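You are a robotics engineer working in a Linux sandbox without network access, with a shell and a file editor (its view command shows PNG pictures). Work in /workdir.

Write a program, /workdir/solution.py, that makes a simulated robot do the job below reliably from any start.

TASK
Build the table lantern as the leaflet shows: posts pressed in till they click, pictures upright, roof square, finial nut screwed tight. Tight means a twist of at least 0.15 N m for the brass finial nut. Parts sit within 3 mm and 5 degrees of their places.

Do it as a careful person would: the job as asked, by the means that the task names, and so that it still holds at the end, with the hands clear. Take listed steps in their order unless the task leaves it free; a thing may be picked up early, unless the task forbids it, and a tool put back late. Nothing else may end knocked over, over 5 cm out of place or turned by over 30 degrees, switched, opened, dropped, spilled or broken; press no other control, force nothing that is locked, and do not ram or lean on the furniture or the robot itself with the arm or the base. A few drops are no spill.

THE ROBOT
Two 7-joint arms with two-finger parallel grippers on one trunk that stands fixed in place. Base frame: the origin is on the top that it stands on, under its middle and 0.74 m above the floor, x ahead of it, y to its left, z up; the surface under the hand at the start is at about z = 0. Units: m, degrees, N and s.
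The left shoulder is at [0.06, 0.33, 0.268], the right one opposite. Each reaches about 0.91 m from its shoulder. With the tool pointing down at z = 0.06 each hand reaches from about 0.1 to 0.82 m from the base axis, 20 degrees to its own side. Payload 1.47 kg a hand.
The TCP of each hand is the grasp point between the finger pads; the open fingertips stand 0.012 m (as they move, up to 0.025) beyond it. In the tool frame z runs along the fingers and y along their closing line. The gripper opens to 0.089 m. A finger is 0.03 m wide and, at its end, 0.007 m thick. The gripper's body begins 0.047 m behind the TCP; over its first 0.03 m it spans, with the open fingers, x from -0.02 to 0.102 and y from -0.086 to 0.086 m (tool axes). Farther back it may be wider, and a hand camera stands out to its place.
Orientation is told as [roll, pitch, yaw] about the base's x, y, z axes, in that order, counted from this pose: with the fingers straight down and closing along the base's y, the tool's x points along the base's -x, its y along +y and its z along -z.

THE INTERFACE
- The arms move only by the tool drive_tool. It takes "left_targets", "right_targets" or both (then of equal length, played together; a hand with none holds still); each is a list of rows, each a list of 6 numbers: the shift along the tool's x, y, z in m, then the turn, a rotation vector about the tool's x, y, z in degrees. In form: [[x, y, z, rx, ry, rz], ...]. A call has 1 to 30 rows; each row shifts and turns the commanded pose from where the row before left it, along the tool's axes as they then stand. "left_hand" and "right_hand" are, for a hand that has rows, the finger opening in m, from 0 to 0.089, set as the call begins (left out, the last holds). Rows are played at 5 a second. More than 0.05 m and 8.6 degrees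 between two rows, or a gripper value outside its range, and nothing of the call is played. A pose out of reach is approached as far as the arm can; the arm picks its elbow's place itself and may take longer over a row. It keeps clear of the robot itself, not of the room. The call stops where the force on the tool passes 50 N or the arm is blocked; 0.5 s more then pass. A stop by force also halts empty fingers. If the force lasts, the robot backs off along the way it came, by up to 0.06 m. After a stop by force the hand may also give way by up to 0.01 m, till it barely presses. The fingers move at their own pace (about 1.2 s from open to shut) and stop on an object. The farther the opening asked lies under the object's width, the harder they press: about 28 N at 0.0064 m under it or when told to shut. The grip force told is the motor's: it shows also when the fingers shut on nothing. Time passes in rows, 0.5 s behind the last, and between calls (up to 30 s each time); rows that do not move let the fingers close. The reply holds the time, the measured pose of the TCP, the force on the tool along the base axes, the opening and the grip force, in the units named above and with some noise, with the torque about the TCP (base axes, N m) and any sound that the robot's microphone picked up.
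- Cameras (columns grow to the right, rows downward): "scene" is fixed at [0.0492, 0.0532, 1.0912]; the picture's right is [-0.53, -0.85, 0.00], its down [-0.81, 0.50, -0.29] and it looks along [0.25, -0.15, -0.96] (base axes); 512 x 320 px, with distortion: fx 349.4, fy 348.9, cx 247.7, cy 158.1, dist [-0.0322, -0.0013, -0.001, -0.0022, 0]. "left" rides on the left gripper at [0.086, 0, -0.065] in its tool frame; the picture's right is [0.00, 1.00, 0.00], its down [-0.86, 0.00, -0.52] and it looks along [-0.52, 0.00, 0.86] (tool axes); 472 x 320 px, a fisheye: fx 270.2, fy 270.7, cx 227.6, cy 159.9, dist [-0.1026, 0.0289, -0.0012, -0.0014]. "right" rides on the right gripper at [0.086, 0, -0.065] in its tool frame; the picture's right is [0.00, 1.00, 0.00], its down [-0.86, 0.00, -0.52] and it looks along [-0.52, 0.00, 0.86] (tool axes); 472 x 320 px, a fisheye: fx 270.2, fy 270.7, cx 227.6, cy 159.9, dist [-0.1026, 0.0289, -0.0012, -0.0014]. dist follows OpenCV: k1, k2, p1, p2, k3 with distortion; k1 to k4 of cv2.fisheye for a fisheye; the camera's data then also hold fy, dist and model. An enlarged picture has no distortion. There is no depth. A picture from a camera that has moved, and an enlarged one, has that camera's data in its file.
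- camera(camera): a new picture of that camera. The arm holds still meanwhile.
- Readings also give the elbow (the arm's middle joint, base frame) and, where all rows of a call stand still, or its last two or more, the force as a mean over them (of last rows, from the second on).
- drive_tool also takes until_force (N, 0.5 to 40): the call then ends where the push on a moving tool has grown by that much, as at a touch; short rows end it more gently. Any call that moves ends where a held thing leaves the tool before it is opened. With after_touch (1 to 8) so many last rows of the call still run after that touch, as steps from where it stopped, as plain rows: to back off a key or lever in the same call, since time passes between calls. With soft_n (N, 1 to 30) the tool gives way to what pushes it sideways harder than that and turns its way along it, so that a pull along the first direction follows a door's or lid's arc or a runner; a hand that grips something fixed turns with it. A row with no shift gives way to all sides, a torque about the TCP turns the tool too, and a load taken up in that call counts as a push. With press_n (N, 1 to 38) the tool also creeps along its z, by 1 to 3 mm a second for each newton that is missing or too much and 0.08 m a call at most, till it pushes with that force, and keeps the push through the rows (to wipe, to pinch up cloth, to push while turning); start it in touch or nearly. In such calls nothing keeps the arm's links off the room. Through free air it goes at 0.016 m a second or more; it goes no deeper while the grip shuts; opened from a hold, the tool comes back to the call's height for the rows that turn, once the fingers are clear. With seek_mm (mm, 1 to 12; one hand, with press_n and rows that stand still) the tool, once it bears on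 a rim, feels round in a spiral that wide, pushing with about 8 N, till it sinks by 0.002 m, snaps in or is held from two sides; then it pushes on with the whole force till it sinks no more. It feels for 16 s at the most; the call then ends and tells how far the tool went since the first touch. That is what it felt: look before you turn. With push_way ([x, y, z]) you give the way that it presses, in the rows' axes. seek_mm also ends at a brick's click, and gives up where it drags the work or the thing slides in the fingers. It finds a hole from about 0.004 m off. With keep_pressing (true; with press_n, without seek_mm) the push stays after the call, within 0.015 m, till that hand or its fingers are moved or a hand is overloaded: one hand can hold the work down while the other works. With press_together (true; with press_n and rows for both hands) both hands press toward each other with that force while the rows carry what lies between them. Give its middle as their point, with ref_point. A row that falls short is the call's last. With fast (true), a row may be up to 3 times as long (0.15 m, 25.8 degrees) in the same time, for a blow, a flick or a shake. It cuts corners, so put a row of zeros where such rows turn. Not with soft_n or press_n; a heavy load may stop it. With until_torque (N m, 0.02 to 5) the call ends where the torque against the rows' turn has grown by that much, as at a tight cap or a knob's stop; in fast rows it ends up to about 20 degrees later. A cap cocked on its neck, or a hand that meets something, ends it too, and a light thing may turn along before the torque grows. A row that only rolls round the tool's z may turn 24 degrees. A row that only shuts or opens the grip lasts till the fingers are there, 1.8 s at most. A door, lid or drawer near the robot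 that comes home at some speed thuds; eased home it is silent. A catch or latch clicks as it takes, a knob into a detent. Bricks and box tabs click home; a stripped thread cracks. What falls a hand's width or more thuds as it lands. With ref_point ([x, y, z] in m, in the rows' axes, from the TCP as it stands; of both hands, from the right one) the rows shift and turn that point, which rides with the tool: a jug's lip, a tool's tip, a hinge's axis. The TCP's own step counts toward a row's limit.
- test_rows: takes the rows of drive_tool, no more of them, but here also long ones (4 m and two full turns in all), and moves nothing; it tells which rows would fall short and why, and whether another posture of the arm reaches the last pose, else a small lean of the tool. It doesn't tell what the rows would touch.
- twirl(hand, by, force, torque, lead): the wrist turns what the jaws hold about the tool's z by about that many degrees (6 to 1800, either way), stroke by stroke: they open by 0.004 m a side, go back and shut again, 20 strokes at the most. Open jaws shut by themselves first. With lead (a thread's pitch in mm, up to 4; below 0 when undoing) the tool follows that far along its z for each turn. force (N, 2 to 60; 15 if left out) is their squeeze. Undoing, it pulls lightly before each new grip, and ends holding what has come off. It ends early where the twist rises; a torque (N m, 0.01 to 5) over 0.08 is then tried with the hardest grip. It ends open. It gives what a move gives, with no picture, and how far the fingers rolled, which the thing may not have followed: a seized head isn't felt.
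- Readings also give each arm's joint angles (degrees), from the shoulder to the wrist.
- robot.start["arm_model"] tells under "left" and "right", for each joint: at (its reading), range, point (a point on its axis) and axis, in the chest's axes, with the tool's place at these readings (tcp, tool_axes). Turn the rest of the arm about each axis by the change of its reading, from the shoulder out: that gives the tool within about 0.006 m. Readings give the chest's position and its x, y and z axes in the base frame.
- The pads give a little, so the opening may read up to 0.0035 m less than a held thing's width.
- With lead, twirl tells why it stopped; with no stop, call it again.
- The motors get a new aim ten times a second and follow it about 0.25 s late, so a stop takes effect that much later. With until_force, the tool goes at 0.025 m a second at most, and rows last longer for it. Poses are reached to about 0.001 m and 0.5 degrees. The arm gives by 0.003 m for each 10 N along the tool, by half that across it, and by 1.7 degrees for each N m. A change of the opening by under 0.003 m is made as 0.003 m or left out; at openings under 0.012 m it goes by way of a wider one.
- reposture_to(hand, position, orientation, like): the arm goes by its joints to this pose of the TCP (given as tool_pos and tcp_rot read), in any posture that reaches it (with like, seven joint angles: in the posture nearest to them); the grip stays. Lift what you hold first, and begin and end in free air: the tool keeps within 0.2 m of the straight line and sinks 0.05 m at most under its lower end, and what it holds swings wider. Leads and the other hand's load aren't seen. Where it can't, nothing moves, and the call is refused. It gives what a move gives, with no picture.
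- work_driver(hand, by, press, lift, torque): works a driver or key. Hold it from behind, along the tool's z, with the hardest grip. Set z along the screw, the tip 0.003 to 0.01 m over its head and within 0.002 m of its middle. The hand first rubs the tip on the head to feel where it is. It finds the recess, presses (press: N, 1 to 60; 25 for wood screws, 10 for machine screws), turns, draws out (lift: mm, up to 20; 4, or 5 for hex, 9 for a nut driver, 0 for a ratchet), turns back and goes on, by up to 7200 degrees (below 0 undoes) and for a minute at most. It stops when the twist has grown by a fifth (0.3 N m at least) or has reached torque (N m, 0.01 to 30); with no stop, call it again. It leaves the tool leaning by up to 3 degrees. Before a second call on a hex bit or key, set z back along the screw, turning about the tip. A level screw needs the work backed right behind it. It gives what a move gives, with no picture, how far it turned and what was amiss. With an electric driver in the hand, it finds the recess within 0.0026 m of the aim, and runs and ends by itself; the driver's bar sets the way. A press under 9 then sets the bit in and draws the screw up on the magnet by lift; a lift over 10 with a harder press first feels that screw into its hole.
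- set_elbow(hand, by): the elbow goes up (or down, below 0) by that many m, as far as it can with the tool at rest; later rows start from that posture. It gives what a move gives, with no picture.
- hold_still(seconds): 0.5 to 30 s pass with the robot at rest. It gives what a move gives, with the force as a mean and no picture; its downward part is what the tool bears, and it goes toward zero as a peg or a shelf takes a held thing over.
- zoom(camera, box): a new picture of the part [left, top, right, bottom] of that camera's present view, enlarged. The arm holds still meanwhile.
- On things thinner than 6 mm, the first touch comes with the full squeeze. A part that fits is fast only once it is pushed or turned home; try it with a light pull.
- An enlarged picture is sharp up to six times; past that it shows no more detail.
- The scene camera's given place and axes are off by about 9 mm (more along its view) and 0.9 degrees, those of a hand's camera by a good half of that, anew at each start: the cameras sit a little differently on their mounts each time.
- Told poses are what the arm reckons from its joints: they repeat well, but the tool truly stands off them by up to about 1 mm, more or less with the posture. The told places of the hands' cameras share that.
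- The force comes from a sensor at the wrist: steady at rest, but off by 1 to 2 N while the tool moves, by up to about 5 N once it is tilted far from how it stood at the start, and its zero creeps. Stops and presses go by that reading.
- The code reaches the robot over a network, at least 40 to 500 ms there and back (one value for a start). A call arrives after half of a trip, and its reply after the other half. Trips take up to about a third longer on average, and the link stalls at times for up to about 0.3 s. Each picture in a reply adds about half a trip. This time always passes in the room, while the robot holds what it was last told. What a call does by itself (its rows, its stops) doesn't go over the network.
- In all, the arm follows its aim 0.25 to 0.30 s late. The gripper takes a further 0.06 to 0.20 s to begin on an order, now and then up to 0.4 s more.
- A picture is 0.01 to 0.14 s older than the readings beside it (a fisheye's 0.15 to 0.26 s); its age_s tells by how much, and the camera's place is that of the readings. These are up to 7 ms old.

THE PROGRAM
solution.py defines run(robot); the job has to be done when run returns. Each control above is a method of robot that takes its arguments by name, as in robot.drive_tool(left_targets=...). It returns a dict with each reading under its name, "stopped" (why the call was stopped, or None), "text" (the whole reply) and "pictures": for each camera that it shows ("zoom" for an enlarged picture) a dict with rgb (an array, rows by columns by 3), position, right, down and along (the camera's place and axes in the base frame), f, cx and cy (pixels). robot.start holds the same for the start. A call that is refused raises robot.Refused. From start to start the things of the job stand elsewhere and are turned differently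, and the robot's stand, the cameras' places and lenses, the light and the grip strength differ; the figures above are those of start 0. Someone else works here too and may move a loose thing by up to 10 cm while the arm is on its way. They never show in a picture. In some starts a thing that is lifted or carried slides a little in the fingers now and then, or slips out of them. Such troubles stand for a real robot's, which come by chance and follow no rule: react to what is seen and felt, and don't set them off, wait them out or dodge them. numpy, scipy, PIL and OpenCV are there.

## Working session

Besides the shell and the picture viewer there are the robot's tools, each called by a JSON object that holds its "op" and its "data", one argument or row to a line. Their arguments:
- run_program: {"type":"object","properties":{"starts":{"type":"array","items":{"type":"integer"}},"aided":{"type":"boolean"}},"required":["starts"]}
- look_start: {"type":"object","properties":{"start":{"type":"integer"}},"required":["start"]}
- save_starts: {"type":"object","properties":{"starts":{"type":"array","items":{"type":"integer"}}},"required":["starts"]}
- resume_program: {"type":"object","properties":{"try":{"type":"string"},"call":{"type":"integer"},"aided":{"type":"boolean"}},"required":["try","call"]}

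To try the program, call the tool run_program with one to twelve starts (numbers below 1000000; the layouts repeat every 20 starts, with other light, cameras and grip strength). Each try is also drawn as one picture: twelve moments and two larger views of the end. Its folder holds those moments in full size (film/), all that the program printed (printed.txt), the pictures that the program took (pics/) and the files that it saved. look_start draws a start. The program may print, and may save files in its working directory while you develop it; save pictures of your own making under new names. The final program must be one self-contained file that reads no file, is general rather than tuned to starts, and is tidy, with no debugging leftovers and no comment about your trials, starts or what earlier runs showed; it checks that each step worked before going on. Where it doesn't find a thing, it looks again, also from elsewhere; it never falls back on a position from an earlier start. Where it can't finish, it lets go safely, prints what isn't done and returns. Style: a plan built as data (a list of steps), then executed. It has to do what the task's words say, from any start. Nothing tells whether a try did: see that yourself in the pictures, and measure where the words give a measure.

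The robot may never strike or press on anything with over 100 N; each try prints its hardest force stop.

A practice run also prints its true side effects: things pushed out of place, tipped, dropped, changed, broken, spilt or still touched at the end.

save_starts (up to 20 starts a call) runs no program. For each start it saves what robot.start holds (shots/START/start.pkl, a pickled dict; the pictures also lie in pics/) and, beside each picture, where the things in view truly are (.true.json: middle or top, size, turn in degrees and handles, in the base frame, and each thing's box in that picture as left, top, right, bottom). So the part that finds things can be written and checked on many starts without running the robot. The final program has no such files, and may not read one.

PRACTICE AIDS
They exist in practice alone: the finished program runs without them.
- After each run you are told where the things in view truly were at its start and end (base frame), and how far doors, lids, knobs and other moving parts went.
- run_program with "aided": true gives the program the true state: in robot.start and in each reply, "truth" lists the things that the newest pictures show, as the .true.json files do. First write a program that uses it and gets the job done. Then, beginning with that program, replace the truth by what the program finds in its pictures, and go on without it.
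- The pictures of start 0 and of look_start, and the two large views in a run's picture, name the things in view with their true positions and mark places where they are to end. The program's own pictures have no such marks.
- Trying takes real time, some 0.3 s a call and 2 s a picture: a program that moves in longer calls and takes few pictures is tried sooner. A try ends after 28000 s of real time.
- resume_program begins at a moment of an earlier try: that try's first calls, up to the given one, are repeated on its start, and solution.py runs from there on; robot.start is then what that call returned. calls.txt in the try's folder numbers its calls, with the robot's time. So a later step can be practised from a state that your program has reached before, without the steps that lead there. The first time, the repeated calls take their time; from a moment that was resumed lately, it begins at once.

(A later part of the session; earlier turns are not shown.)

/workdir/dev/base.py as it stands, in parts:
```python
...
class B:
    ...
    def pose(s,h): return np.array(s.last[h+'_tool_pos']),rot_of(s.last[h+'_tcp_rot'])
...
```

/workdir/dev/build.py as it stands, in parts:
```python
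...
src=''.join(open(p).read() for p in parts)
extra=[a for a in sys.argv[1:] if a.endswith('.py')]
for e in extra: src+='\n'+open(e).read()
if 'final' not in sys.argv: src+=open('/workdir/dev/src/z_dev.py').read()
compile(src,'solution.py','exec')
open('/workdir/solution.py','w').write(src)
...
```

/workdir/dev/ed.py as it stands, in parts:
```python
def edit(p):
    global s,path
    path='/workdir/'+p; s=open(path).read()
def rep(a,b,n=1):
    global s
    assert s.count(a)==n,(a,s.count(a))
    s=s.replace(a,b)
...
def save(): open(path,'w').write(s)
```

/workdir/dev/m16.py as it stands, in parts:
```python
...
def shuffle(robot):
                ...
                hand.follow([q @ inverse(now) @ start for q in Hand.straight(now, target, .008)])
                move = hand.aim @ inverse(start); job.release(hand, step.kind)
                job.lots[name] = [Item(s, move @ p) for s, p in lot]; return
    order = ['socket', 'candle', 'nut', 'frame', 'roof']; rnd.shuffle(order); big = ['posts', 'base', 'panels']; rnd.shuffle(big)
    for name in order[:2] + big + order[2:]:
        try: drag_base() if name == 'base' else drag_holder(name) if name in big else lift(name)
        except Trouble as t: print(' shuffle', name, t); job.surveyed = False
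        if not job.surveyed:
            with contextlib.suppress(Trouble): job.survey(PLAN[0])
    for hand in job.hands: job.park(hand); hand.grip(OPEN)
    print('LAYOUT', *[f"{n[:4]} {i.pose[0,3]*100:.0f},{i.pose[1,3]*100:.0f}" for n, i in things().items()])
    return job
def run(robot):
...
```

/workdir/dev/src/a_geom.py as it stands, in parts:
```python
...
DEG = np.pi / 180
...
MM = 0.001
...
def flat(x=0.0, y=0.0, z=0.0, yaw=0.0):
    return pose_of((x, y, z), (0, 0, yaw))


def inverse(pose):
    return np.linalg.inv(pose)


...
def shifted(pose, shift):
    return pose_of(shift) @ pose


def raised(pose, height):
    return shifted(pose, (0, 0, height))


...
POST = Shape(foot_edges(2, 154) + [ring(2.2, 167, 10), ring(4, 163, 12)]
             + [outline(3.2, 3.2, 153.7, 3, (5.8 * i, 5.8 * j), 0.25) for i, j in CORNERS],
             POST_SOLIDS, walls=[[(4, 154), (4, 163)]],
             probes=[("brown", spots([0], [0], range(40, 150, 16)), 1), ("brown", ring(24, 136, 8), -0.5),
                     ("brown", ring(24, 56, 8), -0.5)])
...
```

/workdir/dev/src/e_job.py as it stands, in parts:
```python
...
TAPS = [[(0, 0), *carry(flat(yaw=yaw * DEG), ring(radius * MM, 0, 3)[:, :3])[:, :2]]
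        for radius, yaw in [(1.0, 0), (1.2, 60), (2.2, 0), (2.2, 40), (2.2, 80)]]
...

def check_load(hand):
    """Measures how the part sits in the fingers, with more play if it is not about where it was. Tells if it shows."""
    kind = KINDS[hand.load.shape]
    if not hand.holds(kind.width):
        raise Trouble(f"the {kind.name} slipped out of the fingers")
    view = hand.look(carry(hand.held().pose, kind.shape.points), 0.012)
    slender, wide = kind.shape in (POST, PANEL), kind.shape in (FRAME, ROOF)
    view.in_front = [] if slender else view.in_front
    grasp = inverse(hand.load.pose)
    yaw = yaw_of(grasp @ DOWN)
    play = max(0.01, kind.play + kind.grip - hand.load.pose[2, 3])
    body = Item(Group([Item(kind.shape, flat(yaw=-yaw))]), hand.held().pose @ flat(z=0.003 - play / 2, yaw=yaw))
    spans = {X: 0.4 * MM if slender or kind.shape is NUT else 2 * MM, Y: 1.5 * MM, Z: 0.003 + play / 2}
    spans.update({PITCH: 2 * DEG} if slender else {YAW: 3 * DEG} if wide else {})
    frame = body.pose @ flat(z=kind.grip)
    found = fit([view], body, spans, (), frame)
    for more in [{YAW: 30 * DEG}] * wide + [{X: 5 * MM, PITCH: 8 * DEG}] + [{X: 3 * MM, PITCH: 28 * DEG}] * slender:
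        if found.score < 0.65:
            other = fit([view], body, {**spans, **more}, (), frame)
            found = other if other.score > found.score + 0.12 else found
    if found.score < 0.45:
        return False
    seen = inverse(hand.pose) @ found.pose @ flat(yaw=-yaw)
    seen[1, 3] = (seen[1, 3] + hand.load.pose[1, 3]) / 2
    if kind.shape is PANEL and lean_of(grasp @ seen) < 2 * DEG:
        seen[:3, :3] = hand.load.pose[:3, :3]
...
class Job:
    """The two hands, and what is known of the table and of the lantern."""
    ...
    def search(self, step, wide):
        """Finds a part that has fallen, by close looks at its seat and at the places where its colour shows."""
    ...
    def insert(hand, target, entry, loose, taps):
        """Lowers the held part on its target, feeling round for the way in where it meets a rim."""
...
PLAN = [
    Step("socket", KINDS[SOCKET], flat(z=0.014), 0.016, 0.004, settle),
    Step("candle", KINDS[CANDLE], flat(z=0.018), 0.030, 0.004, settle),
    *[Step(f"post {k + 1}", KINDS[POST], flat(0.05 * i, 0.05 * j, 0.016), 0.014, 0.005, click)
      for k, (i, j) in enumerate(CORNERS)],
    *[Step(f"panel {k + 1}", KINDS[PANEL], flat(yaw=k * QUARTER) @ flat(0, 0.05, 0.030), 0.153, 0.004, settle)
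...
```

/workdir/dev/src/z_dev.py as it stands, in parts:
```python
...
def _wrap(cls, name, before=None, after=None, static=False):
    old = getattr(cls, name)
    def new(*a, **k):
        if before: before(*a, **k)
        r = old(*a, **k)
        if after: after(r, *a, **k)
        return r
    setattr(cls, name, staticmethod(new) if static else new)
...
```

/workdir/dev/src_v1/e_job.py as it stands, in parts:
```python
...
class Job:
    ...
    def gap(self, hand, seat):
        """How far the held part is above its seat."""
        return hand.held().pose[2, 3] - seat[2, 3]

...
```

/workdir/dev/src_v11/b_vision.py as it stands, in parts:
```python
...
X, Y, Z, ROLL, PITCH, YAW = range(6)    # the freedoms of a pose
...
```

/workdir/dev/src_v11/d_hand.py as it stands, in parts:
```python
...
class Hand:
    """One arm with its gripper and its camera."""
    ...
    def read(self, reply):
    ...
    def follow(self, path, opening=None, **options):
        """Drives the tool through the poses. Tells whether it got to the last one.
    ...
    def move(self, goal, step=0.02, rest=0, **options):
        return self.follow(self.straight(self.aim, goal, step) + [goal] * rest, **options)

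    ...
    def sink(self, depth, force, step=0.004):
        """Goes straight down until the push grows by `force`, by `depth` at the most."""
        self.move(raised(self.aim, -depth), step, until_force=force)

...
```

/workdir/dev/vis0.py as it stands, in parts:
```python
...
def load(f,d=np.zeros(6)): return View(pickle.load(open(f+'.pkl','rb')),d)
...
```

```bash
cd /workdir && python3 - <<'E'
exec(open('/workdir/dev/ed.py').read())
edit('dev/src/e_job.py')
rep('''    for more in [{YAW: 30 * DEG}] * wide + [{X: 5 * MM, PITCH: 8 * DEG}] + [{X: 3 * MM, PITCH: 28 * DEG}] * slender:
''','''    for more in [{YAW: 30 * DEG}] * wide + [{X: 5 * MM, PITCH: 8 * DEG}] + [{PITCH: 28 * DEG}] * (kind.shape is POST):
''')
rep('''                check_load(hand)
                self.insert(hand, hand.origin, 0.035, 0.004, TAPS[0] + TAPS[2])
''','''                with contextlib.suppress(Trouble):
                    check_load(hand)
                    self.insert(hand, hand.origin, 0.035, 0.004, TAPS[0] + TAPS[2])
''')
save()
edit('dev/build.py')
rep("extra=[a for a in sys.argv[1:] if a.endswith('.py')]","extra=[a for a in sys.argv[1:] if a.endswith('.py') and a[0]!='+']")
rep("compile(src","for a in sys.argv[1:]:\n    if a[0]=='+': src+='\\n'+open(a[1:]).read()\ncompile(src")
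save()
E
cat > dev/m18.py <<'E'

# posts only, with injected faults: post 2 is aimed 3.5 mm off for two rounds; post 3 is pivoted far by hard taps; post 4's click is not heard at first
PLAN[:] = PLAN[2:6]
_ins, _calls, _cur = Job.insert, Counter(), [None]
_wrap(Job, 'carry_out', lambda job, step: _cur.__setitem__(0, step.name))
def _insert(hand, target, entry, loose, taps):
    name = _cur[0]; _calls[name] += 1; rng = np.random.default_rng(int(abs(hand.pose[0, 3]) * 1e5)); a = rng.uniform(0, 6.28)
    if name == 'post 2' and _calls[name] <= 2:
        return _ins(hand, shifted(target, (.0035 * np.cos(a), .0035 * np.sin(a), 0)), entry, loose, taps)
    if name == 'post 3' and _calls[name] == 1:
        goal = target @ inverse(hand.load.pose) @ flat(x=.004 * rng.choice([-1, 1])); hand.move(raised(goal, .02), .01)
        for k in range(25):
            hand.sink(.03, 6, .005)
            if hand.gap(target) < loose: print('FAULT false in-hole after', k + 1, 'taps'); return True
            hand.follow([raised(hand.aim, 3 * MM), shifted(goal, (0, 0, hand.aim[2, 3] - goal[2, 3] + 3 * MM))])
        print('FAULT 25 taps'); return False
    return _ins(hand, target, entry, loose, taps)
Job.insert = staticmethod(_insert)
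_read = Hand.read
def _read2(self, reply):
    _read(self, reply)
    if _cur[0] == 'post 4': self.clicked = _calls['released'] > 0 and self.opening < .02
Hand.read = _read2
_wrap(Job, 'release', lambda h, k: _cur[0] == 'post 4' and (_calls.update(['released']), print('RELEASE post 4')), static=True)
E
python3 dev/build.py +dev/m18.py
```

```text
built 1715 lines
```

{"op": "run_program", "data": {
  "starts": [320,321,322,323,324,346],
  "aided": true
}}

```text
start 320: the program ran to its end; ended at 326 s after 184 calls; force stops 0; side effects: none; picture: runs/048_start320/film.png
truly, at the start (base frame, m): lantern base middle [0.31, -0.115, 0.015], turned -53.0 degrees; painted panel middle [0.257, -0.303, 0.076], turned -92.0 degrees; painted panel middle [0.301, -0.304, 0.076], turned -92.0 degrees; painted panel middle [0.349, -0.306, 0.076], turned -92.0 degrees; painted panel middle [0.397, -0.307, 0.076], turned -92.0 degrees; brass candle socket middle [0.498, -0.036, 0.017], turned 4.0 degrees; battery candle middle [0.488, 0.114, 0.04], turned -23.0 degrees; lantern top frame middle [0.193, -0.49, 0.036], turned -171.0 degrees; lantern roof middle [0.457, -0.538, 0.022], turned -109.0 degrees; lantern post middle [0.37, 0.244, 0.092], turned -79.0 degrees; lantern post middle [0.379, 0.195, 0.092], turned -79.0 degrees; lantern post middle [0.389, 0.146, 0.092], turned -79.0 degrees; lantern post middle [0.399, 0.097, 0.092], turned -79.0 degrees; brass finial nut middle [0.212, 0.21, 0.015], turned -138.0 degrees; leaflet middle [0.654, -0.1, 0.133], turned -90.0 degrees; panel holder middle [0.327, -0.305, 0.015], turned -92.0 degrees
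truly, at the end (base frame, m): lantern base middle [0.31, -0.115, 0.015], turned -53.0 degrees; painted panel middle [0.257, -0.303, 0.076], turned -92.0 degrees; painted panel middle [0.301, -0.304, 0.076], turned -92.0 degrees; painted panel middle [0.349, -0.306, 0.076], turned -92.0 degrees; painted panel middle [0.397, -0.307, 0.076], turned -92.0 degrees; brass candle socket middle [0.498, -0.036, 0.017], turned 4.0 degrees; battery candle middle [0.488, 0.114, 0.04], turned -23.0 degrees; lantern top frame middle [0.193, -0.49, 0.036], turned -171.0 degrees; lantern roof middle [0.457, -0.538, 0.022], turned -109.0 degrees; lantern post middle [0.32, -0.045, 0.1], turned -142.0 degrees; lantern post middle [0.24, -0.105, 0.101], turned -143.0 degrees; lantern post middle [0.38, -0.124, 0.1], turned -143.0 degrees; lantern post middle [0.301, -0.185, 0.1], turned -142.0 degrees; brass finial nut middle [0.212, 0.21, 0.015], turned -138.0 degrees
FAULT false in-hole after 8 taps
RELEASE post 4
RELEASE post 4
The lantern is built.
cpu 49

start 321: the program ran to its end; ended at 725 s after 371 calls; force stops 0; side effects: none; picture: runs/048_start321/film.png
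truly, at the start (base frame, m): lantern base middle [0.414, -0.15, 0.015], turned 124.0 degrees; painted panel middle [0.238, -0.329, 0.076], turned -90.0 degrees; painted panel middle [0.282, -0.329, 0.076], turned -90.0 degrees; painted panel middle [0.33, -0.329, 0.076], turned -90.0 degrees; painted panel middle [0.378, -0.329, 0.076], turned -90.0 degrees; brass candle socket middle [0.243, -0.222, 0.017], turned -66.0 degrees; battery candle middle [0.503, 0.024, 0.04], turned -121.0 degrees; lantern top frame middle [0.338, -0.557, 0.036], turned -175.0 degrees; lantern roof middle [0.545, -0.512, 0.022], turned 51.0 degrees; lantern post middle [0.4, 0.19, 0.092], turned -102.0 degrees; lantern post middle [0.39, 0.141, 0.092], turned -102.0 degrees; lantern post middle [0.38, 0.092, 0.092], turned -102.0 degrees; lantern post middle [0.37, 0.043, 0.092], turned -102.0 degrees; brass finial nut middle [0.142, -0.082, 0.015], turned -127.0 degrees; panel holder middle [0.308, -0.329, 0.015], turned -90.0 degrees; post holder middle [0.385, 0.116, 0.011], turned -102.0 degrees
truly, at the end (base frame, m): lantern base middle [0.402, -0.165, 0.015], turned 114.0 degrees; painted panel middle [0.238, -0.329, 0.076], turned -90.0 degrees; painted panel middle [0.282, -0.329, 0.076], turned -90.0 degrees; painted panel middle [0.33, -0.329, 0.076], turned -90.0 degrees; painted panel middle [0.378, -0.329, 0.076], turned -90.0 degrees; brass candle socket middle [0.243, -0.222, 0.017], turned -66.0 degrees; battery candle middle [0.503, 0.024, 0.04], turned -121.0 degrees; lantern top frame middle [0.338, -0.557, 0.036], turned -175.0 degrees; lantern roof middle [0.545, -0.512, 0.022], turned 51.0 degrees; lantern post middle [0.4, 0.19, 0.092], turned -101.0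 degrees; lantern post middle [0.46, 0.053, 0.009], turned -28.0 degrees; lantern post middle [0.377, -0.231, 0.1], turned -156.0 degrees; lantern post middle [0.336, -0.139, 0.1], turned -156.0 degrees; brass finial nut middle [0.142, -0.082, 0.015], turned -127.0 degrees; red tape gun middle [0.284, 0.834, 0.029], turned 10.0 degrees; panel holder middle [0.308, -0.329, 0.015], turned -90.0 degrees
FAULT false in-hole after 18 taps
post 3: the post does not click
post 3: the lantern is not where it was
post 3: the post 3 does not go in
post 3: the post 3 does not go in
post 3: the post 3 does not go in
post 3: the post 3 does not go in
post 3: the post 3 does not go in
Stopped, as the post 3 does not go in. Not done: post 3, post 4.
cpu 137

start 322: the program ran to its end; ended at 977 s after 389 calls; force stops 0; side effects: none; picture: runs/048_start322/film.png
truly, at the start (base frame, m): lantern base middle [0.343, -0.06, 0.015], turned -86.0 degrees; painted panel middle [0.227, -0.251, 0.076], turned -96.0 degrees; painted panel middle [0.271, -0.256, 0.076], turned -96.0 degrees; painted panel middle [0.319, -0.261, 0.076], turned -96.0 degrees; painted panel middle [0.367, -0.266, 0.076], turned -96.0 degrees; brass candle socket middle [0.127, 0.18, 0.017], turned -43.0 degrees; battery candle middle [0.442, -0.193, 0.04], turned -90.0 degrees; lantern top frame middle [0.249, -0.447, 0.036], turned 160.0 degrees; lantern roof middle [0.565, -0.435, 0.022], turned -126.0 degrees; lantern post middle [0.423, 0.258, 0.092], turned -61.0 degrees; lantern post middle [0.447, 0.214, 0.092], turned -61.0 degrees; lantern post middle [0.472, 0.171, 0.092], turned -61.0 degrees; lantern post middle [0.497, 0.127, 0.092], turned -61.0 degrees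; brass finial nut middle [0.428, 0.378, 0.015], turned -27.0 degrees; post holder middle [0.46, 0.192, 0.011], turned -61.0 degrees; panel holder middle [0.297, -0.258, 0.015], turned -96.0 degrees
truly, at the end (base frame, m): lantern base middle [0.343, -0.06, 0.015], turned -86.0 degrees; painted panel middle [0.227, -0.251, 0.076], turned -96.0 degrees; painted panel middle [0.271, -0.256, 0.076], turned -96.0 degrees; painted panel middle [0.319, -0.261, 0.076], turned -96.0 degrees; painted panel middle [0.367, -0.266, 0.076], turned -96.0 degrees; brass candle socket middle [0.127, 0.18, 0.017], turned -43.0 degrees; battery candle middle [0.442, -0.193, 0.04], turned -90.0 degrees; lantern top frame middle [0.249, -0.447, 0.036], turned 160.0 degrees; lantern roof middle [0.565, -0.435, 0.022], turned -126.0 degrees; lantern post middle [0.396, -0.106, 0.1], turned -85.0 degrees; lantern post middle [0.297, -0.013, 0.039], turned 95.0 degrees; lantern post middle [0.389, -0.006, 0.1], turned 5.0 degrees; lantern post middle [0.497, 0.127, 0.092], turned -61.0 degrees; brass finial nut middle [0.428, 0.378, 0.015], turned -27.0 degrees
FAULT false in-hole after 14 taps
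post 3: the post does not click
post 3: the post is not where it was
post 3: the post was not found
post 3: the post was not found
post 3: the post was not found
post 3: the post was not found
Stopped, as the post was not found. Not done: post 3, post 4.
cpu 405

start 323: the program ran to its end; ended at 403 s after 229 calls; force stops 0; side effects: none; picture: runs/048_start323/film.png
truly, at the start (base frame, m): lantern base middle [0.284, -0.016, 0.015], turned -130.0 degrees; painted panel middle [0.231, -0.211, 0.076], turned -90.0 degrees; painted panel middle [0.275, -0.211, 0.076], turned -90.0 degrees; painted panel middle [0.323, -0.211, 0.076], turned -90.0 degrees; painted panel middle [0.371, -0.211, 0.076], turned -90.0 degrees; brass candle socket middle [0.38, 0.204, 0.017], turned 70.0 degrees; battery candle middle [0.304, 0.338, 0.04], turned -99.0 degrees; lantern top frame middle [0.297, -0.44, 0.036], turned 104.0 degrees; lantern roof middle [0.603, -0.381, 0.022], turned 5.0 degrees; lantern post middle [0.496, 0.263, 0.092], turned -100.0 degrees; lantern post middle [0.487, 0.214, 0.092], turned -100.0 degrees; lantern post middle [0.479, 0.165, 0.092], turned -100.0 degrees; lantern post middle [0.47, 0.116, 0.092], turned -100.0 degrees; brass finial nut middle [0.123, 0.125, 0.015], turned 123.0 degrees; post holder middle [0.483, 0.19, 0.011], turned -100.0 degrees; leaflet middle [0.654, 0.0, 0.133], turned -90.0 degrees
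truly, at the end (base frame, m): lantern base middle [0.284, -0.017, 0.015], turned -130.0 degrees; painted panel middle [0.231, -0.211, 0.076], turned -90.0 degrees; painted panel middle [0.275, -0.211, 0.076], turned -90.0 degrees; painted panel middle [0.323, -0.211, 0.076], turned -90.0 degrees; painted panel middle [0.371, -0.211, 0.076], turned -90.0 degrees; brass candle socket middle [0.38, 0.204, 0.017], turned 70.0 degrees; battery candle middle [0.304, 0.338, 0.04], turned -99.0 degrees; lantern top frame middle [0.297, -0.44, 0.036], turned 104.0 degrees; lantern roof middle [0.603, -0.381, 0.022], turned 5.0 degrees; lantern post middle [0.277, 0.053, 0.1], turned -130.0 degrees; lantern post middle [0.354, -0.01, 0.1], turned -129.0 degrees; lantern post middle [0.213, -0.024, 0.1], turned -130.0 degrees; lantern post middle [0.29, -0.087, 0.1], turned -130.0 degrees; brass finial nut middle [0.123, 0.125, 0.015], turned 123.0 degrees
FAULT 25 taps
RELEASE post 4
RELEASE post 4
The lantern is built.
cpu 53

start 324: the program ran to its end; ended at 1206 s after 445 calls; force stops 0; side effects: none; picture: runs/048_start324/film.png
truly, at the start (base frame, m): lantern base middle [0.221, -0.143, 0.015], turned 86.0 degrees; painted panel middle [0.279, -0.298, 0.076], turned -89.0 degrees; painted panel middle [0.323, -0.297, 0.076], turned -89.0 degrees; painted panel middle [0.371, -0.296, 0.076], turned -89.0 degrees; painted panel middle [0.419, -0.295, 0.076], turned -89.0 degrees; brass candle socket middle [0.407, 0.002, 0.017], turned 75.0 degrees; battery candle middle [0.176, 0.155, 0.04], turned 156.0 degrees; lantern top frame middle [0.328, -0.455, 0.036], turned -64.0 degrees; lantern roof middle [0.586, -0.54, 0.022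], turned 150.0 degrees; lantern post middle [0.338, 0.224, 0.092], turned -71.0 degrees; lantern post middle [0.354, 0.177, 0.092], turned -71.0 degrees; lantern post middle [0.371, 0.129, 0.092], turned -71.0 degrees; lantern post middle [0.387, 0.082, 0.092], turned -71.0 degrees; brass finial nut middle [0.478, -0.045, 0.015], turned -167.0 degrees; post holder middle [0.363, 0.153, 0.011], turned -71.0 degrees
truly, at the end (base frame, m): lantern base middle [0.221, -0.143, 0.015], turned 86.0 degrees; painted panel middle [0.279, -0.298, 0.076], turned -89.0 degrees; painted panel middle [0.323, -0.297, 0.076], turned -89.0 degrees; painted panel middle [0.371, -0.296, 0.076], turned -89.0 degrees; painted panel middle [0.419, -0.295, 0.076], turned -89.0 degrees; brass candle socket middle [0.407, 0.002, 0.017], turned 75.0 degrees; battery candle middle [0.176, 0.155, 0.04], turned 156.0 degrees; lantern top frame middle [0.328, -0.455, 0.036], turned -64.0 degrees; lantern roof middle [0.586, -0.54, 0.022], turned 150.0 degrees; lantern post middle [0.176, -0.079, 0.039], turned -98.0 degrees; lantern post middle [0.354, 0.177, 0.092], turned -71.0 degrees; lantern post middle [0.275, -0.097, 0.1], turned -94.0 degrees; lantern post middle [0.268, -0.196, 0.1], turned -94.0 degrees; brass finial nut middle [0.478, -0.045, 0.015], turned -167.0 degrees
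FAULT false in-hole after 13 taps
post 3: the post is not where it was
post 3: no post is within reach
post 3: no post is within reach
post 3: no post is within reach
post 3: the post is not where it was
post 3: the post is not where it was
Stopped, as the post is not where it was. Not done: post 3, post 4.
cpu 612

start 346: the program ran to its end; ended at 381 s after 227 calls; force stops 0; side effects: none; picture: runs/048_start346/film.png
truly, at the start (base frame, m): lantern base middle [0.271, -0.053, 0.015], turned 136.0 degrees; painted panel middle [0.188, -0.253, 0.076], turned -82.0 degrees; painted panel middle [0.232, -0.247, 0.076], turned -82.0 degrees; painted panel middle [0.279, -0.24, 0.076], turned -82.0 degrees; painted panel middle [0.327, -0.233, 0.076], turned -82.0 degrees; brass candle socket middle [0.513, 0.253, 0.017], turned -6.0 degrees; battery candle middle [0.296, 0.092, 0.04], turned 105.0 degrees; lantern top frame middle [0.326, -0.456, 0.036], turned 74.0 degrees; lantern roof middle [0.546, -0.442, 0.022], turned -108.0 degrees; lantern post middle [0.43, 0.245, 0.092], turned -90.0 degrees; lantern post middle [0.43, 0.195, 0.092], turned -90.0 degrees; lantern post middle [0.43, 0.145, 0.092], turned -90.0 degrees; lantern post middle [0.43, 0.095, 0.092], turned -90.0 degrees; brass finial nut middle [0.292, 0.209, 0.015], turned -143.0 degrees; leaflet middle [0.623, -0.06, 0.133], turned -93.0 degrees; panel holder middle [0.257, -0.243, 0.015], turned -82.0 degrees
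truly, at the end (base frame, m): lantern base middle [0.271, -0.052, 0.015], turned 136.0 degrees; painted panel middle [0.188, -0.253, 0.076], turned -82.0 degrees; painted panel middle [0.232, -0.247, 0.076], turned -82.0 degrees; painted panel middle [0.279, -0.24, 0.076], turned -82.0 degrees; painted panel middle [0.327, -0.233, 0.076], turned -82.0 degrees; brass candle socket middle [0.513, 0.253, 0.017], turned -6.0 degrees; battery candle middle [0.296, 0.092, 0.04], turned 105.0 degrees; lantern top frame middle [0.326, -0.456, 0.036], turned 74.0 degrees; lantern roof middle [0.546, -0.442, 0.022], turned -108.0 degrees; lantern post middle [0.27, 0.019, 0.1], turned -133.0 degrees; lantern post middle [0.201, -0.054, 0.1], turned -134.0 degrees; lantern post middle [0.273, -0.123, 0.1], turned -134.0 degrees; lantern post middle [0.342, -0.051, 0.1], turned -44.0 degrees; brass finial nut middle [0.292, 0.209, 0.015], turned -143.0 degrees
FAULT 25 taps
RELEASE post 4
RELEASE post 4
The lantern is built.
cpu 54
```

```bash
cd /workdir && cp runs/041_start1000/solution.py solution.py; for s in 324 322; do echo "== $s"; awk '/FAULT false/{c=1} c&&c<26{print;c++}' runs/048_start$s/dev.txt | sed -E 's/ T=\[[^]]*\]//; s/ J=\[[^]]*\]//; s/ r=\[[^]]*\]//' | cut -c1-170; done
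```

```text
== 324
FAULT false in-hole after 13 taps
  #159 297s drive l21 until_force=19 p=[174.9,-87.6,110.2] F=[-0.4,-2.0,6.9] o=17.9 g=21.0 
    touch [-2.6 -99.1 -39.3 | [0.1 0. ] yaw -0.3]
  #160 298s drive l3 until_force=12 p=[174.9,-90.7,108.4] F=[-0.4,-0.7,4.1] o=17.9 g=21.0 
  #161 303s drive l21 until_force=19 p=[175.0,-90.2,69.3] F=[-1.4,0.1,5.5] o=17.9 g=20.6 
    touch [-0.7 -99.0 -80.2 | [0.  0.3] yaw -0.3]
  #162 304s drive l1 until_force=12 p=[175.1,-90.2,69.3] F=[-1.4,0.1,5.5] o=17.9 g=21.0 
  #163 308s drive l20 until_force=25 p=[174.9,-92.3,54.8] F=[-1.2,1.7,2.9] o=17.9 g=20.9 stopped in row 14 (left hand): FORCE
    touch [1.7 -99.0 -94.7 | [-0.   0.2] yaw -0.3]
  #164 309s drive l1 until_force=12 p=[175.0,-92.4,54.8] F=[-1.2,1.5,2.8] o=17.9 g=21.0 
  #165 311s drive l20 until_force=33 p=[174.8,-92.0,54.7] F=[-1.5,1.6,3.6] o=17.9 g=20.9 stopped in row 8 (left hand): FORCE
    touch [0.7 -99.3 -94.8 | [-0.1  0.5] yaw -0.1]
  #166 312s drive l1 until_force=12 p=[174.9,-92.5,54.7] F=[-0.6,2.0,3.3] o=17.9 g=21.1 
    fit 167 POST [175.4 -88.6 -19.9 | [ 0. -2.] yaw 86.2] d=[-0.9  0.  31.4] [-0.  -1.3 -0. ] score 0.57 n 37
    fit 167 POST [174.4 -111.6 -153.6 | [-0.   6.8] yaw 86.2] d=[  -5.    -0.5 -103.1] [-0.   7.4 -0. ] score 0.39 n 74
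    fit 167 POST [171.0 -158.7 -99.1 | [-0.  29.1] yaw 86.2] d=[ -2.3  -0.2 -64.6] [ 0.  29.7 -0. ] score 0.47 n 75
    fit 168 POST_FOOT [175.3 -89.4 -20.0 | [0.  1.5] yaw -93.8] d=[ 0.  -0.1  0. ] [ 0.  -0.4 -0. ] score 0.52 n 44
    in hand moved [-2.4  0.  32.3] [-0.  -1.3  0. ] True
  #169 316s drive l2 left_hand=0.04 p=[175.2,-92.8,54.7] F=[0.1,0.0,0.3] o=40.3 g=0.0 
  #170 318s drive l7  p=[175.2,-92.9,167.7] F=[-0.1,-0.1,0.0] o=40.3 g=0.1 
  #171 325s drive l29  p=[272.6,579.7,381.7] F=[-0.1,-0.1,0.0] o=40.3 g=0.0 
    chose right [175.4 -88.6 114.1 | [0. 0.] yaw -93.8] pen 0 polar [  0.27 158.24] room 20.3 cost 18.9
  #173 330s drive r20 right_hand=0.04 p=[174.6,-89.4,222.2] F=[0.3,-0.5,0.0] o=40.3 g=0.0 
    fit 174 POST [169.4 -90.9 -19.9 | [0. 0.] yaw -92.0] d=[ 2.6 -5.9  0. ] [0.  0.  1.8] score 0.28 n 94
post 3: the post is not where it was
== 322
FAULT false in-hole after 14 taps
  #161 282s drive l21 until_force=19 p=[290.5,-15.3,146.3] F=[-0.1,0.2,-0.3] o=18.0 g=22.3 stopped in row 9 (left hand): FORCE
    touch [-98.2 -2.0 -5.7 | [0.7 0.2] yaw -179.4]
  #162 283s drive l2 until_force=12 p=[291.1,-18.6,146.9] F=[0.3,1.6,0.0] o=18.0 g=21.8 
  #163 286s drive l21 until_force=19 p=[292.0,-25.5,141.6] F=[0.0,0.1,-0.5] o=18.0 g=22.0 stopped in row 10 (left hand): FORCE
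    touch [-97.3 -14.4 -10.4 | [1.6 0.3] yaw -179.6]
  #164 286s drive l1 until_force=12 p=[291.5,-24.5,141.7] F=[0.1,0.0,-0.5] o=18.0 g=21.2 
  #165 291s drive l21 until_force=25 p=[292.4,-27.6,106.4] F=[-0.4,-1.7,5.8] o=18.0 g=22.1 
    touch [-96.6 -16.5 -45.5 | [1.6 0.5] yaw -179.6]
  #166 293s drive l6 until_force=12 p=[290.8,-16.3,105.8] F=[0.5,-2.5,5.0] o=18.0 g=22.7 
  #167 298s drive l20 until_force=33 p=[291.4,-16.4,66.6] F=[-0.6,0.5,8.9] o=18.0 g=22.0 
    touch [-96.9 -5.1 -85.4 | [1.5 0.4] yaw -179.7]
  #168 298s drive l1 until_force=12 p=[291.4,-16.4,66.3] F=[-0.3,0.2,8.8] o=18.0 g=21.6 
    fit 169 POST [292.0 -20.1 -54.5 | [-0.4  1.2] yaw 95.0] d=[ 0.4  1.4 -9.2] [-0.  -0.3 -0. ] score 0.40 n 43
    fit 169 POST [290.9 4.8 -104.3 | [-0.4 -9.1] yaw 95.0] d=[  2.6   0.6 -60.6] [ -0.  -10.6  -0. ] score 0.38 n 102
    fit 169 POST [289.6 9.8 -114.6 | [ -0.4 -12.3] yaw 95.1] d=[  0.6   1.6 -72.4] [ -0.  -13.8  -0. ] score 0.44 n 100
    in hand moved [0. 0. 0.] [-0.  0. -0.] False
post 3: the post does not click
=== state r169 at call 169
  #170 303s hold_ l0 seconds=1.5 p=[291.4,-16.3,66.2] F=[-0.4,0.5,8.5] o=18.0 g=21.9 
  #171 304s drive l4  p=[290.3,-14.3,91.5] F=[-0.1,0.2,-0.5] o=18.0 g=21.9 
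  #173 310s drive l27  p=[291.4,-13.8,131.3] F=[-0.1,0.0,-0.3] o=18.0 g=21.9 
    fit 174 POST [293.9 -16.0 -31.8 | [ 0.1 -1.6] yaw 5.3] d=[  0.3  -1.9 -51.6] [-0.  -1.9 -0. ] score 0.20 n 104
    fit 174 POST [260.6 -17.0 48.5 | [0.1 8.2] yaw 5.3] d=[-10.5   0.4  27.4] [-0.   7.9 -0. ] score 0.61 n 38
    fit 174 POST [258.1 -17.2 66.9 | [ 0.1 13.8] yaw 5.3] d=[-0.   0.5 43.3] [ 0.  13.6 -0. ] score 0.56 n 34
```

```bash
cd /workdir && for s in 321; do echo "== $s"; awk '/FAULT false/{c=1} c&&c<70{print;c++}' runs/048_start$s/dev.txt | sed -E 's/ T=\[[^]]*\]//; s/ J=\[[^]]*\]//' | cut -c1-160; done; for s in 320 321 322 323 324 346; do echo $s; awk '/STEP post 2/,/STEP post 3/' runs/048_start$s/dev.txt | grep -E "in hand|touch" | sed -E 's/ *touch \[([^|]*)\|.*/(\1)/' | tr '\n' ' ' | sed 's/  */ /g; s/in hand moved/\n  /g' | cut -c1-200; echo; done
```

```text
== 321
FAULT false in-hole after 18 taps
  #162 266s drive r21 until_force=19 p=[487.1,-160.6,161.8] r=[0.1,0.9,-146.0] F=[-0.1,0.1,0.2] o=18.0 g=27.9 stopped in row 11 (right hand): FORCE
    touch [-107.7 -0.2 -0.2 | [0.1 1.4] yaw 0.1]
  #163 267s drive r2 until_force=12 p=[490.5,-158.7,162.3] r=[0.1,0.8,-146.0] F=[0.0,-0.2,-0.2] o=18.0 g=27.2 
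  #164 270s drive r21 until_force=19 p=[498.3,-153.3,155.5] r=[0.2,2.4,-146.0] F=[0.3,0.1,0.5] o=18.0 g=27.5 stopped in row 13 (right hand): FORCE
    touch [-124.9 0.2 -6.4 | [0.2 2.9] yaw 0.1]
  #165 272s drive r4 until_force=12 p=[491.7,-157.5,155.1] r=[0.1,2.3,-146.0] F=[0.1,-0.1,-0.4] o=18.0 g=27.6 
  #166 276s drive r21 until_force=25 p=[492.8,-156.9,118.1] r=[0.2,2.2,-146.0] F=[2.8,2.1,5.1] o=18.0 g=28.0 
    touch [-117.9 0.1 -43.8 | [0.2 2.7] yaw 0.1]
  #167 278s drive r5 until_force=12 p=[489.4,-158.9,121.3] r=[0.3,3.6,-145.9] F=[7.6,5.9,5.7] o=18.0 g=28.1 
  #168 282s drive r20 until_force=33 p=[488.7,-160.1,81.4] r=[0.2,2.9,-146.1] F=[7.1,5.5,5.2] o=18.0 g=27.7 
    touch [-114.4 0.5 -80.4 | [0.2 3.4] yaw -0.0]
  #169 284s drive r4 until_force=12 p=[482.3,-163.5,78.8] r=[0.2,2.9,-146.1] F=[6.6,4.3,3.0] o=18.0 g=27.8 
    fit 170 POST [485.9 -163.3 22.6 | [0.2 1. ] yaw -146.1] d=[-0.5  1.6 58.2] [ 0.  -2.4  0. ] score 0.42 n 33
    fit 170 POST [485.1 -160.8 9.7 | [ 0.2 -0.3] yaw -146.1] d=[-3.4 -1.  45.2] [ 0.  -3.7  0. ] score 0.44 n 36
    fit 170 POST [489.4 -158.0 16.8 | [0.2 5.6] yaw -146.1] d=[ 4.9 -0.9 52.1] [0.  2.2 0. ] score 0.44 n 34
    in hand moved [0. 0. 0.] [ 0. -0.  0.] False
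post 3: the post does not click
=== state r170 at call 170
  #171 288s hold_ r0 seconds=1.5 p=[482.2,-163.6,78.8] r=[0.2,2.9,-146.0] F=[6.5,4.1,3.0] o=18.0 g=28.0 
  #172 289s drive r4  p=[479.4,-165.8,105.7] r=[0.1,2.5,-145.9] F=[1.4,0.6,-1.2] o=18.0 g=28.3 
  #174 295s drive r26  p=[486.5,-166.5,135.8] r=[-0.3,-0.1,-56.1] F=[0.3,0.1,0.3] o=18.0 g=27.6 
    fit 175 POST [486.3 -165.6 29.2 | [-0.3 -1.7] yaw -56.1] d=[-0.   0.8  8. ] [ 0.  -2.1 -0. ] score 0.55 n 42
    fit 175 POST [493.6 -175.4 1.9 | [-0.3 -6.8] yaw -56.1] d=[  0.5   1.6 -20.2] [-0.  -7.2 -0. ] score 0.41 n 104
    fit 175 POST [507.2 -197.5 -50.7 | [ -0.3 -17.6] yaw -56.1] d=[  2.3   0.8 -78. ] [  0. -18.  -0.] score 0.38 n 103
    fit 176 POST_FOOT [486.4 -165.8 29.2 | [-0.3 -1.8] yaw -56.1] d=[0.  0.4 0. ] [-0.  -0.1 -0. ] score 0.45 n 44
    in hand moved [-4.5  0.4 47.3] [ 0.  -2.1  0. ] True
    fit 177 BASE+POST [411.1 -154.6 -0.0 | [0. 0.] yaw 123.1] d=[-2.6  6.1  0. ] [ 0.  0. -1.] score 0.24 n 127
post 3: the lantern is not where it was
=== state r177 at call 177
  #178 300s hold_ r0 seconds=1.5 p=[486.6,-166.6,135.9] r=[-0.3,-0.1,-56.1] F=[0.4,-0.1,0.2] o=18.0 g=28.2 
  #179 306s drive r23  p=[272.5,-583.6,380.9] r=[-0.1,-0.3,-126.8] F=[0.2,-0.1,0.0] o=18.0 g=28.0 
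  #181 310s drive l21 left_hand=0.089 p=[362.8,36.6,408.8] r=[-0.4,19.9,0.4] F=[0.0,-0.2,-0.3] o=88.7 g=0.1 
  #184 314s drive l14 left_hand=0.089 p=[262.5,305.3,408.1] r=[0.1,20.2,78.9] F=[0.0,0.0,-0.2] o=88.7 g=0.0 
  #187 319s drive l15 left_hand=0.089 p=[294.2,-0.0,408.2] r=[0.0,20.0,164.6] F=[0.1,0.2,0.1] o=88.7 g=0.0 
  #190 322s drive l10 left_hand=0.089 p=[336.7,237.1,408.5] r=[0.1,20.2,155.9] F=[-0.1,0.2,0.0] o=88.7 g=0.1 
    find BASE+POST 1 1.65 [1.6] [403.5 -164.2 0.0 | [0. 0.] yaw -155.8] moved 19
    find LEAFLET 1 1.23 [1.2] [656.4 -164.1 0.0 | [0. 0.] yaw -0.4] moved 10
    find PANEL 5 1.31 [0.8 1.6 1.6 1.3 1.4] [310.2 -328.1 0.0 | [0. 0.] yaw -89.9] moved 2
    find POST 2 1.51 [0.9 1.5] [386.1 117.0 0.0 | [0. 0.] yaw -101.6] moved 0
    find FRAME 1 1.64 [1.6] [340.9 -557.5 0.0 | [0. 0.] yaw 4.9] moved 4
    find ROOF 1 1.52 [1.5] [546.7 -508.5 0.0 | [0. 0.] yaw -38.4] moved 3
    find CANDLE 1 1.84 [1.8] [502.6 25.2 0.0 | [0. 0.] yaw 0.0] moved 1
    find SOCKET 1 1.68 [1.7] [244.8 -222.8 0.0 | [0. 0.] yaw 0.0] moved 1
    find NUT 1 1.86 [1.9] [143.2 -82.9 0.0 | [0. 0.] yaw 0.0] moved 3
  #192 336s drive r4  p=[272.7,-583.0,411.1] r=[0.0,-0.3,-126.7] F=[0.3,-0.3,-0.1] o=18.0 g=28.3 
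  #193 339s drive l11  p=[272.3,583.5,380.4] r=[0.3,0.0,-135.9] F=[0.1,0.1,0.0] o=88.7 g=0.1 
  #195 344s drive r23  p=[430.7,-101.6,184.2] r=[0.2,-0.1,-66.0] F=[0.2,-0.3,0.0] o=18.0 g=27.9 
    fit 196 POST [432.3 -101.2 42.3 | [ 0.2 -1.9] yaw -66.0] d=[-0.4  0.6 -3.6] [-0.  -0.2 -0. ] score 0.38 n 104
    fit 196 POST [421.4 -82.2 43.7 | [0.2 8.9] yaw -66.0] d=[ 3.1 -1.6 -3.8] [-0.  10.6 -0. ] score 0.41 n 106
    fit 196 POST [416.0 -70.3 45.2 | [ 0.2 13.1] yaw -66.0] d=[-0.4 -1.6 -4.1] [-0.  14.8  0. ] score 0.36 n 105
    in hand moved [0. 0. 0.] [-0. -0.  0.] False
    fit 197 BASE+POST [401.1 -164.1 -0.0 | [0. 0.] yaw -156.0] d=[ 2.2 -1.  -0. ] [ 0.   0.  -0.2] score 0.83 n 120
  #198 349s drive r5  p=[428.5,-102.1,143.1] r=[0.2,1.5,-66.0] F=[-0.1,0.0,0.0] o=18.0 g=28.4 
  #199 353s drive r21 until_force=4 p=[429.1,-102.9,103.3] r=[0.2,1.5,-66.0] F=[0.5,0.3,0.0] o=18.0 g=27.8 
    touch [1.7 1.4 -19.2 | [ 0.2 -0.1] yaw -0.0]
  #200 355s drive r4  p=[429.0,-102.9,133.5] r=[0.2,1.5,-66.1] F=[-0.2,0.2,-0.2] o=18.0 g=28.5 
  #201 356s drive r4  p=[428.4,-102.2,184.0] r=[-0.1,-0.1,-66.0] F=[-0.1,-0.1,-0.3] o=18.0 g=27.9 
    fit 202 POST [430.4 -104.5 42.4 | [-0.1 -2.9] yaw -66.0] d=[ 0.   0.7 -3.5] [ 0.  -1.2  0. ] score 0.50 n 104
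    fit 202 POST [423.4 -94.3 42.1 | [-0.1  5.3] yaw -66.0] d=[ 6.8 -1.5 -4.3] [ 0.  7. -0.] score 0.43 n 106
    fit 202 POST [423.2 -94.1 43.2 | [-0.1  2.6] yaw -66.0] d=[ 0.5 -1.6 -2.7] [0.  4.4 0. ] score 0.46 n 104
    fit 203 POST_FOOT [430.7 -104.8 42.4 | [-0.1 -3. ] yaw -66.0] d=[ 0.   0.5 -0. ] [ 0.  -0.1  0. ] score 0.35 n 40
    in hand moved [-3.8  0.3 35.1] [-0.  -1.2 -0. ] True
    fit 204 BASE+POST [401.4 -164.1 -0.0 | [0. 0.] yaw -156.0] d=[-0.4  0.1 -0. ] [ 0.  0. -0.] score 0.84 n 122
  #205 360s drive r1  p=[428.9,-103.2,178.2] r=[0.0,2.6,-66.0] F=[0.0,0.6,0.3] o=18.0 g=27.9 
  #206 364s drive r21 until_force=4 p=[428.3,-102.6,138.0] r=[-0.1,3.1,-66.0] F=[0.0,0.5,0.3] o=18.0 g=27.8 
    touch [-0.2 0.1 -19.6 | [-0.1  0.3] yaw -0.0]
  #207 366s drive r4  p=[428.2,-102.9,168.1] r=[-0.1,3.1,-66.0] F=[-0.3,0.1,0.0] o=18.0 g=28.5 
  #208 369s drive r15  p=[428.2,-102.3,219.7] r=[0.2,0.2,-66.1] F=[0.1,0.2,0.1] o=18.0 g=27.4 
320
 
   [ 0.1 0.7 -0.5] [-0. -0. -0.] True (-0.3 0.2 14.6 ) (-0.4 0.7 14.5 ) (-1.5 -0.2 14.5 ) (0.1 -2.3 14.6 ) (0.8 1.0 14.5 ) 
   [-5.6 -0.7 0.1] [-0. -2.5 0. ] True (-0.0 0.1 14.1 ) (-1.1 0.0 14.0 ) (-0.5 -0.8 13.9 ) (1.1 -1.3 14.0 ) (0.9 1.0 14.0 ) 
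   [-4.5 0.1 -0.3] [ 0. -2.2 0. ] True (0.3 -0.6 1.2 ) (0.2 -0.2 -1.8 ) 

321
 
   [-0.6 -1. -0. ] [-0. -0.2 0. ] True (-0.3 0.0 13.9 ) (-1.5 0.3 13.9 ) (-1.3 0.2 13.8 ) (-0.5 -0.6 13.8 ) (0.5 0.7 13.8 ) 
   [-2.6 0.1 0. ] [-0. -1.3 0. ] True (-0.3 -0.1 13.6 ) (-1.5 0.2 13.7 ) (-2.1 -0.6 13.5 ) (0.3 -0.1 13.5 ) (-1.1 1.7 13.3 ) 
   [-3.4 0.1 -0.2] [-0. -1.7 0. ] True (-0.6 -0.3 0.9 ) (-0.9 -0.7 -2.6 ) 

322
 
   [ 0. -0.1 -0.1] [-0. 0.2 -0. ] True (0.4 -0.5 14.2 ) (1.0 -0.7 14.2 ) (1.5 -0.4 13.9 ) (0.0 0.7 14.0 ) (0.0 -1.8 13.9 ) 
   [-1.6 -0.6 0. ] [-0. -0.8 0. ] True (0.1 -0.6 13.7 ) (0.0 -0.3 13.5 ) (1.2 0.9 13.7 ) (-0.4 -0.1 13.8 ) (1.3 -2.3 13.6 ) 
   [-2.8 0.2 -0.3] [-0. -1.5 -0. ] True (-0.5 0.2 1.1 ) (0.3 0.4 -5.8 ) (1.2 1.6 -9.9 ) 

323
 
   [ 0.3 -0.4 0.1] [-0. 0.2 0. ] True (-0.0 -0.8 13.7 ) (0.0 -1.6 13.6 ) (1.1 -1.0 13.6 ) (0.4 0.6 13.7 ) (-0.8 -0.2 13.7 ) 
   [ 0. 0.1 -0.1] [ 0. -0. 0.] True (-0.3 -0.4 13.8 ) (-0.4 -0.5 13.8 ) (1.5 0.4 13.9 ) (-0.9 1.1 13.9 ) (-0.2 -0.5 13.8 ) 
   [ 0. -0. -0.] [ 0. -0. -0.] True (-0.0 -1.1 1.0 ) (-0.2 -0.5 0.3 ) (-0.2 0.1 -1.4 ) 

324
 
   [ 0. -0.5 -0.4] [ 0. 0.1 -0. ] True (-0.1 -0.1 14.3 ) (-0.6 -0.5 14.2 ) (-0.1 0.5 14.2 ) (-0.9 -0.6 14.1 ) (1.2 -0.9 14.1 ) 
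   [-2.6 -0.5 -0. ] [-0. -1.2 0. ] True (-1.2 0.1 14.1 ) (-1.2 -0.3 14.0 ) (-1.4 -0.0 14.1 ) (-1.0 -1.6 14.1 ) (-0.4 0.5 13.9 ) 
   [-2.1 0.1 -0. ] [-0. -1. -0.] True (0.2 0.2 0.9 ) (-1.5 -0.5 -13.3 ) 

346
 
   [-0.8 -0.1 -0.4] [ 0. -0.3 -0. ] True (0.5 0.0 14.2 ) (0.5 -0.1 14.2 ) (-0.6 0.8 14.2 ) (0.2 -0.7 14.3 ) (1.4 0.4 14.2 ) 
   [-0.3 0.1 0.2] [-0. 0.1 0. ] True (-0.4 0.3 13.8 ) (-0.4 0.2 13.9 ) (-1.8 -0.3 13.9 ) (0.7 0.1 13.9 ) (0.1 1.0 14.0 ) 
   [-0.3 0. 0.2] [-0. 0.1 0. ] True (0.6 -0.3 0.9 ) (1.7 0.0 -14.1 ) 
```

```bash
cd /workdir && for s in 323 346; do echo "== $s"; awk '/FAULT 25/{c=1} c&&c<30{print;c++}' runs/048_start$s/dev.txt | grep -E "fit|in hand|touch" | cut -c1-150; done; for s in 320 323 346; do awk '/STEP post 4/{c=1} c{print}' runs/048_start$s/dev.txt | grep -E "until_force=(19|25|33)" | head -4 | sed -E 's/ T=\[[^]]*\]//; s/ J=\[[^]]*\]//; s/ r=\[[^]]*\]//' | cut -c1-150; done; python3 - <<'E'
import glob,re,collections
c=collections.Counter()
for f in glob.glob('/workdir/runs/0[2-4]*/dev.txt'):
    if '048' in f: continue
    for blk in re.split(r'STEP ',open(f).read())[1:]:
        if blk.startswith('post'):
            pr=[l for l in blk.split('\n') if re.search(r'until_force=(19|25|33)',l)]
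            c[len(pr)]+=1
            if len(pr)>2: print(f.split('/')[-2],blk[:6],[ (re.search(r'force=(\d+)',l)[1],re.search(r'p=\[[^,]*,[^,]*,([^]]*)',l)[1],'snap' in l, 'FORCE' in l) for l in pr][:6])
print(c)
E
```

```text
== 323
    fit 183 POST [217.0 -21.3 79.9 | [-0.1 -1.2] yaw 50.4] d=[ 0.3 -1.3 20. ] [-0. -1.  0.] score 0.73 n 100
    fit 184 POST_FOOT [216.0 -20.4 79.9 | [-0.1 -1.2] yaw 50.4] d=[ 0.   0.7 -0. ] [ 0.  -0.1  0. ] score 1.00 n 43
    in hand moved [-2.8  0.  -2.3] [ 0.  -1.1 -0. ] True
    fit 185 BASE+POST [283.9 -16.3 -0.0 | [0. 0.] yaw -39.5] d=[0.2 0.  0. ] [0.  0.  0.1] score 0.99 n 128
    touch [0.3 -0.3 0.8 | [ 0.2 -0.2] yaw -0.1]
    touch [1.0 0.9 -1.8 | [ 0.4 -0.3] yaw -0.1]
    fit 193 POST [470.6 115.2 8.0 | [0. 0.] yaw 77.1] d=[-0.6 -1.4  0. ] [ 0.   0.  -2.7] score 0.84 n 99
    fit 200 POST [292.6 -86.4 76.3 | [-0.1 -0.4] yaw 50.5] d=[ 0.1 -1.1 17.4] [ 0.  -0.4  0. ] score 0.82 n 105
    fit 201 POST_FOOT [292.2 -85.8 76.3 | [-0.1 -0.5] yaw 50.5] d=[ 0.   0.1 -0. ] [ 0.  -0.1  0. ] score 0.98 n 43
    in hand moved [-1.1 -0.4  0. ] [-0.  -0.5 -0. ] True
    fit 202 BASE+POST [283.7 -16.5 -0.0 | [0. 0.] yaw -39.6] d=[-0.  -0.2  0. ] [ 0.   0.  -0.1] score 0.76 n 118
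== 346
    fit 182 POST [275.1 -121.3 80.1 | [ 0.1 -1.7] yaw 46.3] d=[-0.1 -1.  20.6] [-0.  -1.8 -0. ] score 0.75 n 106
    fit 183 POST_FOOT [274.3 -120.5 80.1 | [-0.1  1.7] yaw -133.7] d=[ 0.  -0.6  0. ] [ 0.   0.1 -0. ] score 1.00 n 42
    in hand moved [-4.1  0.1 -3. ] [ 0.  -1.8  0. ] True
    fit 184 BASE+POST [270.8 -52.7 -0.0 | [0. 0.] yaw 46.1] d=[ 0.   0.1 -0. ] [ 0.   0.  -0.1] score 0.80 n 122
    touch [-0.9 0.6 0.8 | [0.2 0.2] yaw 0.0]
    touch [-0.8 -0.4 -2.2 | [-0.3  0.2] yaw -0.0]
    fit 193 POST [430.3 94.4 8.0 | [0. 0.] yaw -90.6] d=[1.4 1.  0. ] [ 0.   0.  -0.6] score 0.81 n 99
    fit 200 POST [341.5 -49.8 76.8 | [-0.2 -0.3] yaw 135.8] d=[ 0.3 -1.  17.5] [-0.  -0.3  0. ] score 0.86 n 106
    fit 201 POST_FOOT [341.0 -50.2 76.8 | [0.2 0.4] yaw -44.2] d=[-0.  -0.2 -0. ] [0. 0. 0.] score 1.00 n 42
    in hand moved [-1.1 -0.3 -0.1] [ 0.  -0.4 -0. ] True
    fit 202 BASE+POST [271.0 -52.9 -0.0 | [0. 0.] yaw 46.1] d=[ 0.  -0.4 -0. ] [0. 0. 0.] score 0.85 n 119
  #162 284s drive l21 until_force=19 p=[241.0,-104.7,151.1] F=[-2.0,1.4,-0.7] o=18.0 g=28.0 heard: snap / stopped in row 6 (left hand): FORCE
  #164 287s drive l21 until_force=19 p=[241.0,-104.7,151.1] F=[-1.0,1.3,0.7] o=18.0 g=27.8 stopped in row 6 (left hand): FORCE
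  #166 291s drive l21 until_force=25 p=[240.2,-104.9,135.5] F=[0.1,1.5,1.1] o=18.0 g=28.3 stopped in row 15 (left hand): FORCE
  #168 294s drive l21 until_force=33 p=[240.1,-104.8,135.5] F=[-0.9,2.2,1.7] o=18.0 g=27.9 stopped in row 8 (left hand): FORCE
  #205 352s drive l21 until_force=19 p=[290.9,-86.5,150.7] F=[-1.5,2.0,-0.7] o=18.0 g=28.4 heard: snap / stopped in row 7 (left hand): FORCE
  #207 355s drive l21 until_force=19 p=[290.9,-86.5,150.6] F=[-1.8,2.6,0.7] o=18.0 g=27.8 stopped in row 7 (left hand): FORCE
  #209 360s drive l21 until_force=25 p=[289.5,-88.2,136.6] F=[-4.1,3.2,1.9] o=18.0 g=27.9 stopped in row 15 (left hand): FORCE
  #211 363s drive l21 until_force=33 p=[289.6,-88.4,136.4] F=[-4.6,3.1,2.0] o=18.0 g=27.9 stopped in row 10 (left hand): FORCE
  #205 341s drive l21 until_force=19 p=[344.4,-53.9,136.2] F=[-0.2,1.0,-0.1] o=17.9 g=27.8 heard: snap / stopped in row 16 (left hand): FORCE
  #207 344s drive l21 until_force=19 p=[344.4,-53.8,136.2] F=[-0.3,1.4,-0.8] o=17.9 g=27.8 stopped in row 6 (left hand): FORCE
  #209 347s drive l21 until_force=25 p=[344.5,-53.8,136.1] F=[-0.2,0.9,-0.4] o=17.9 g=27.9 stopped in row 8 (left hand): FORCE
  #211 350s drive l21 until_force=33 p=[344.5,-53.5,136.2] F=[1.4,0.8,-0.1] o=17.9 g=27.9 stopped in row 10 (left hand): FORCE
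027_start48 post 3 [('19', '151.1', False, True), ('25', '136.3', False, True), ('33', '135.7', False, True), ('19', '149.3', False, True), ('25', '149.3', False, True), ('33', '149.2', False, True)]
020_start3 post 4 [('19', '154.3', False, True), ('25', '117.2', False, False), ('33', '78.0', False, False)]
Counter({1: 351, 2: 12, 0: 11, 6: 1, 3: 1})
```

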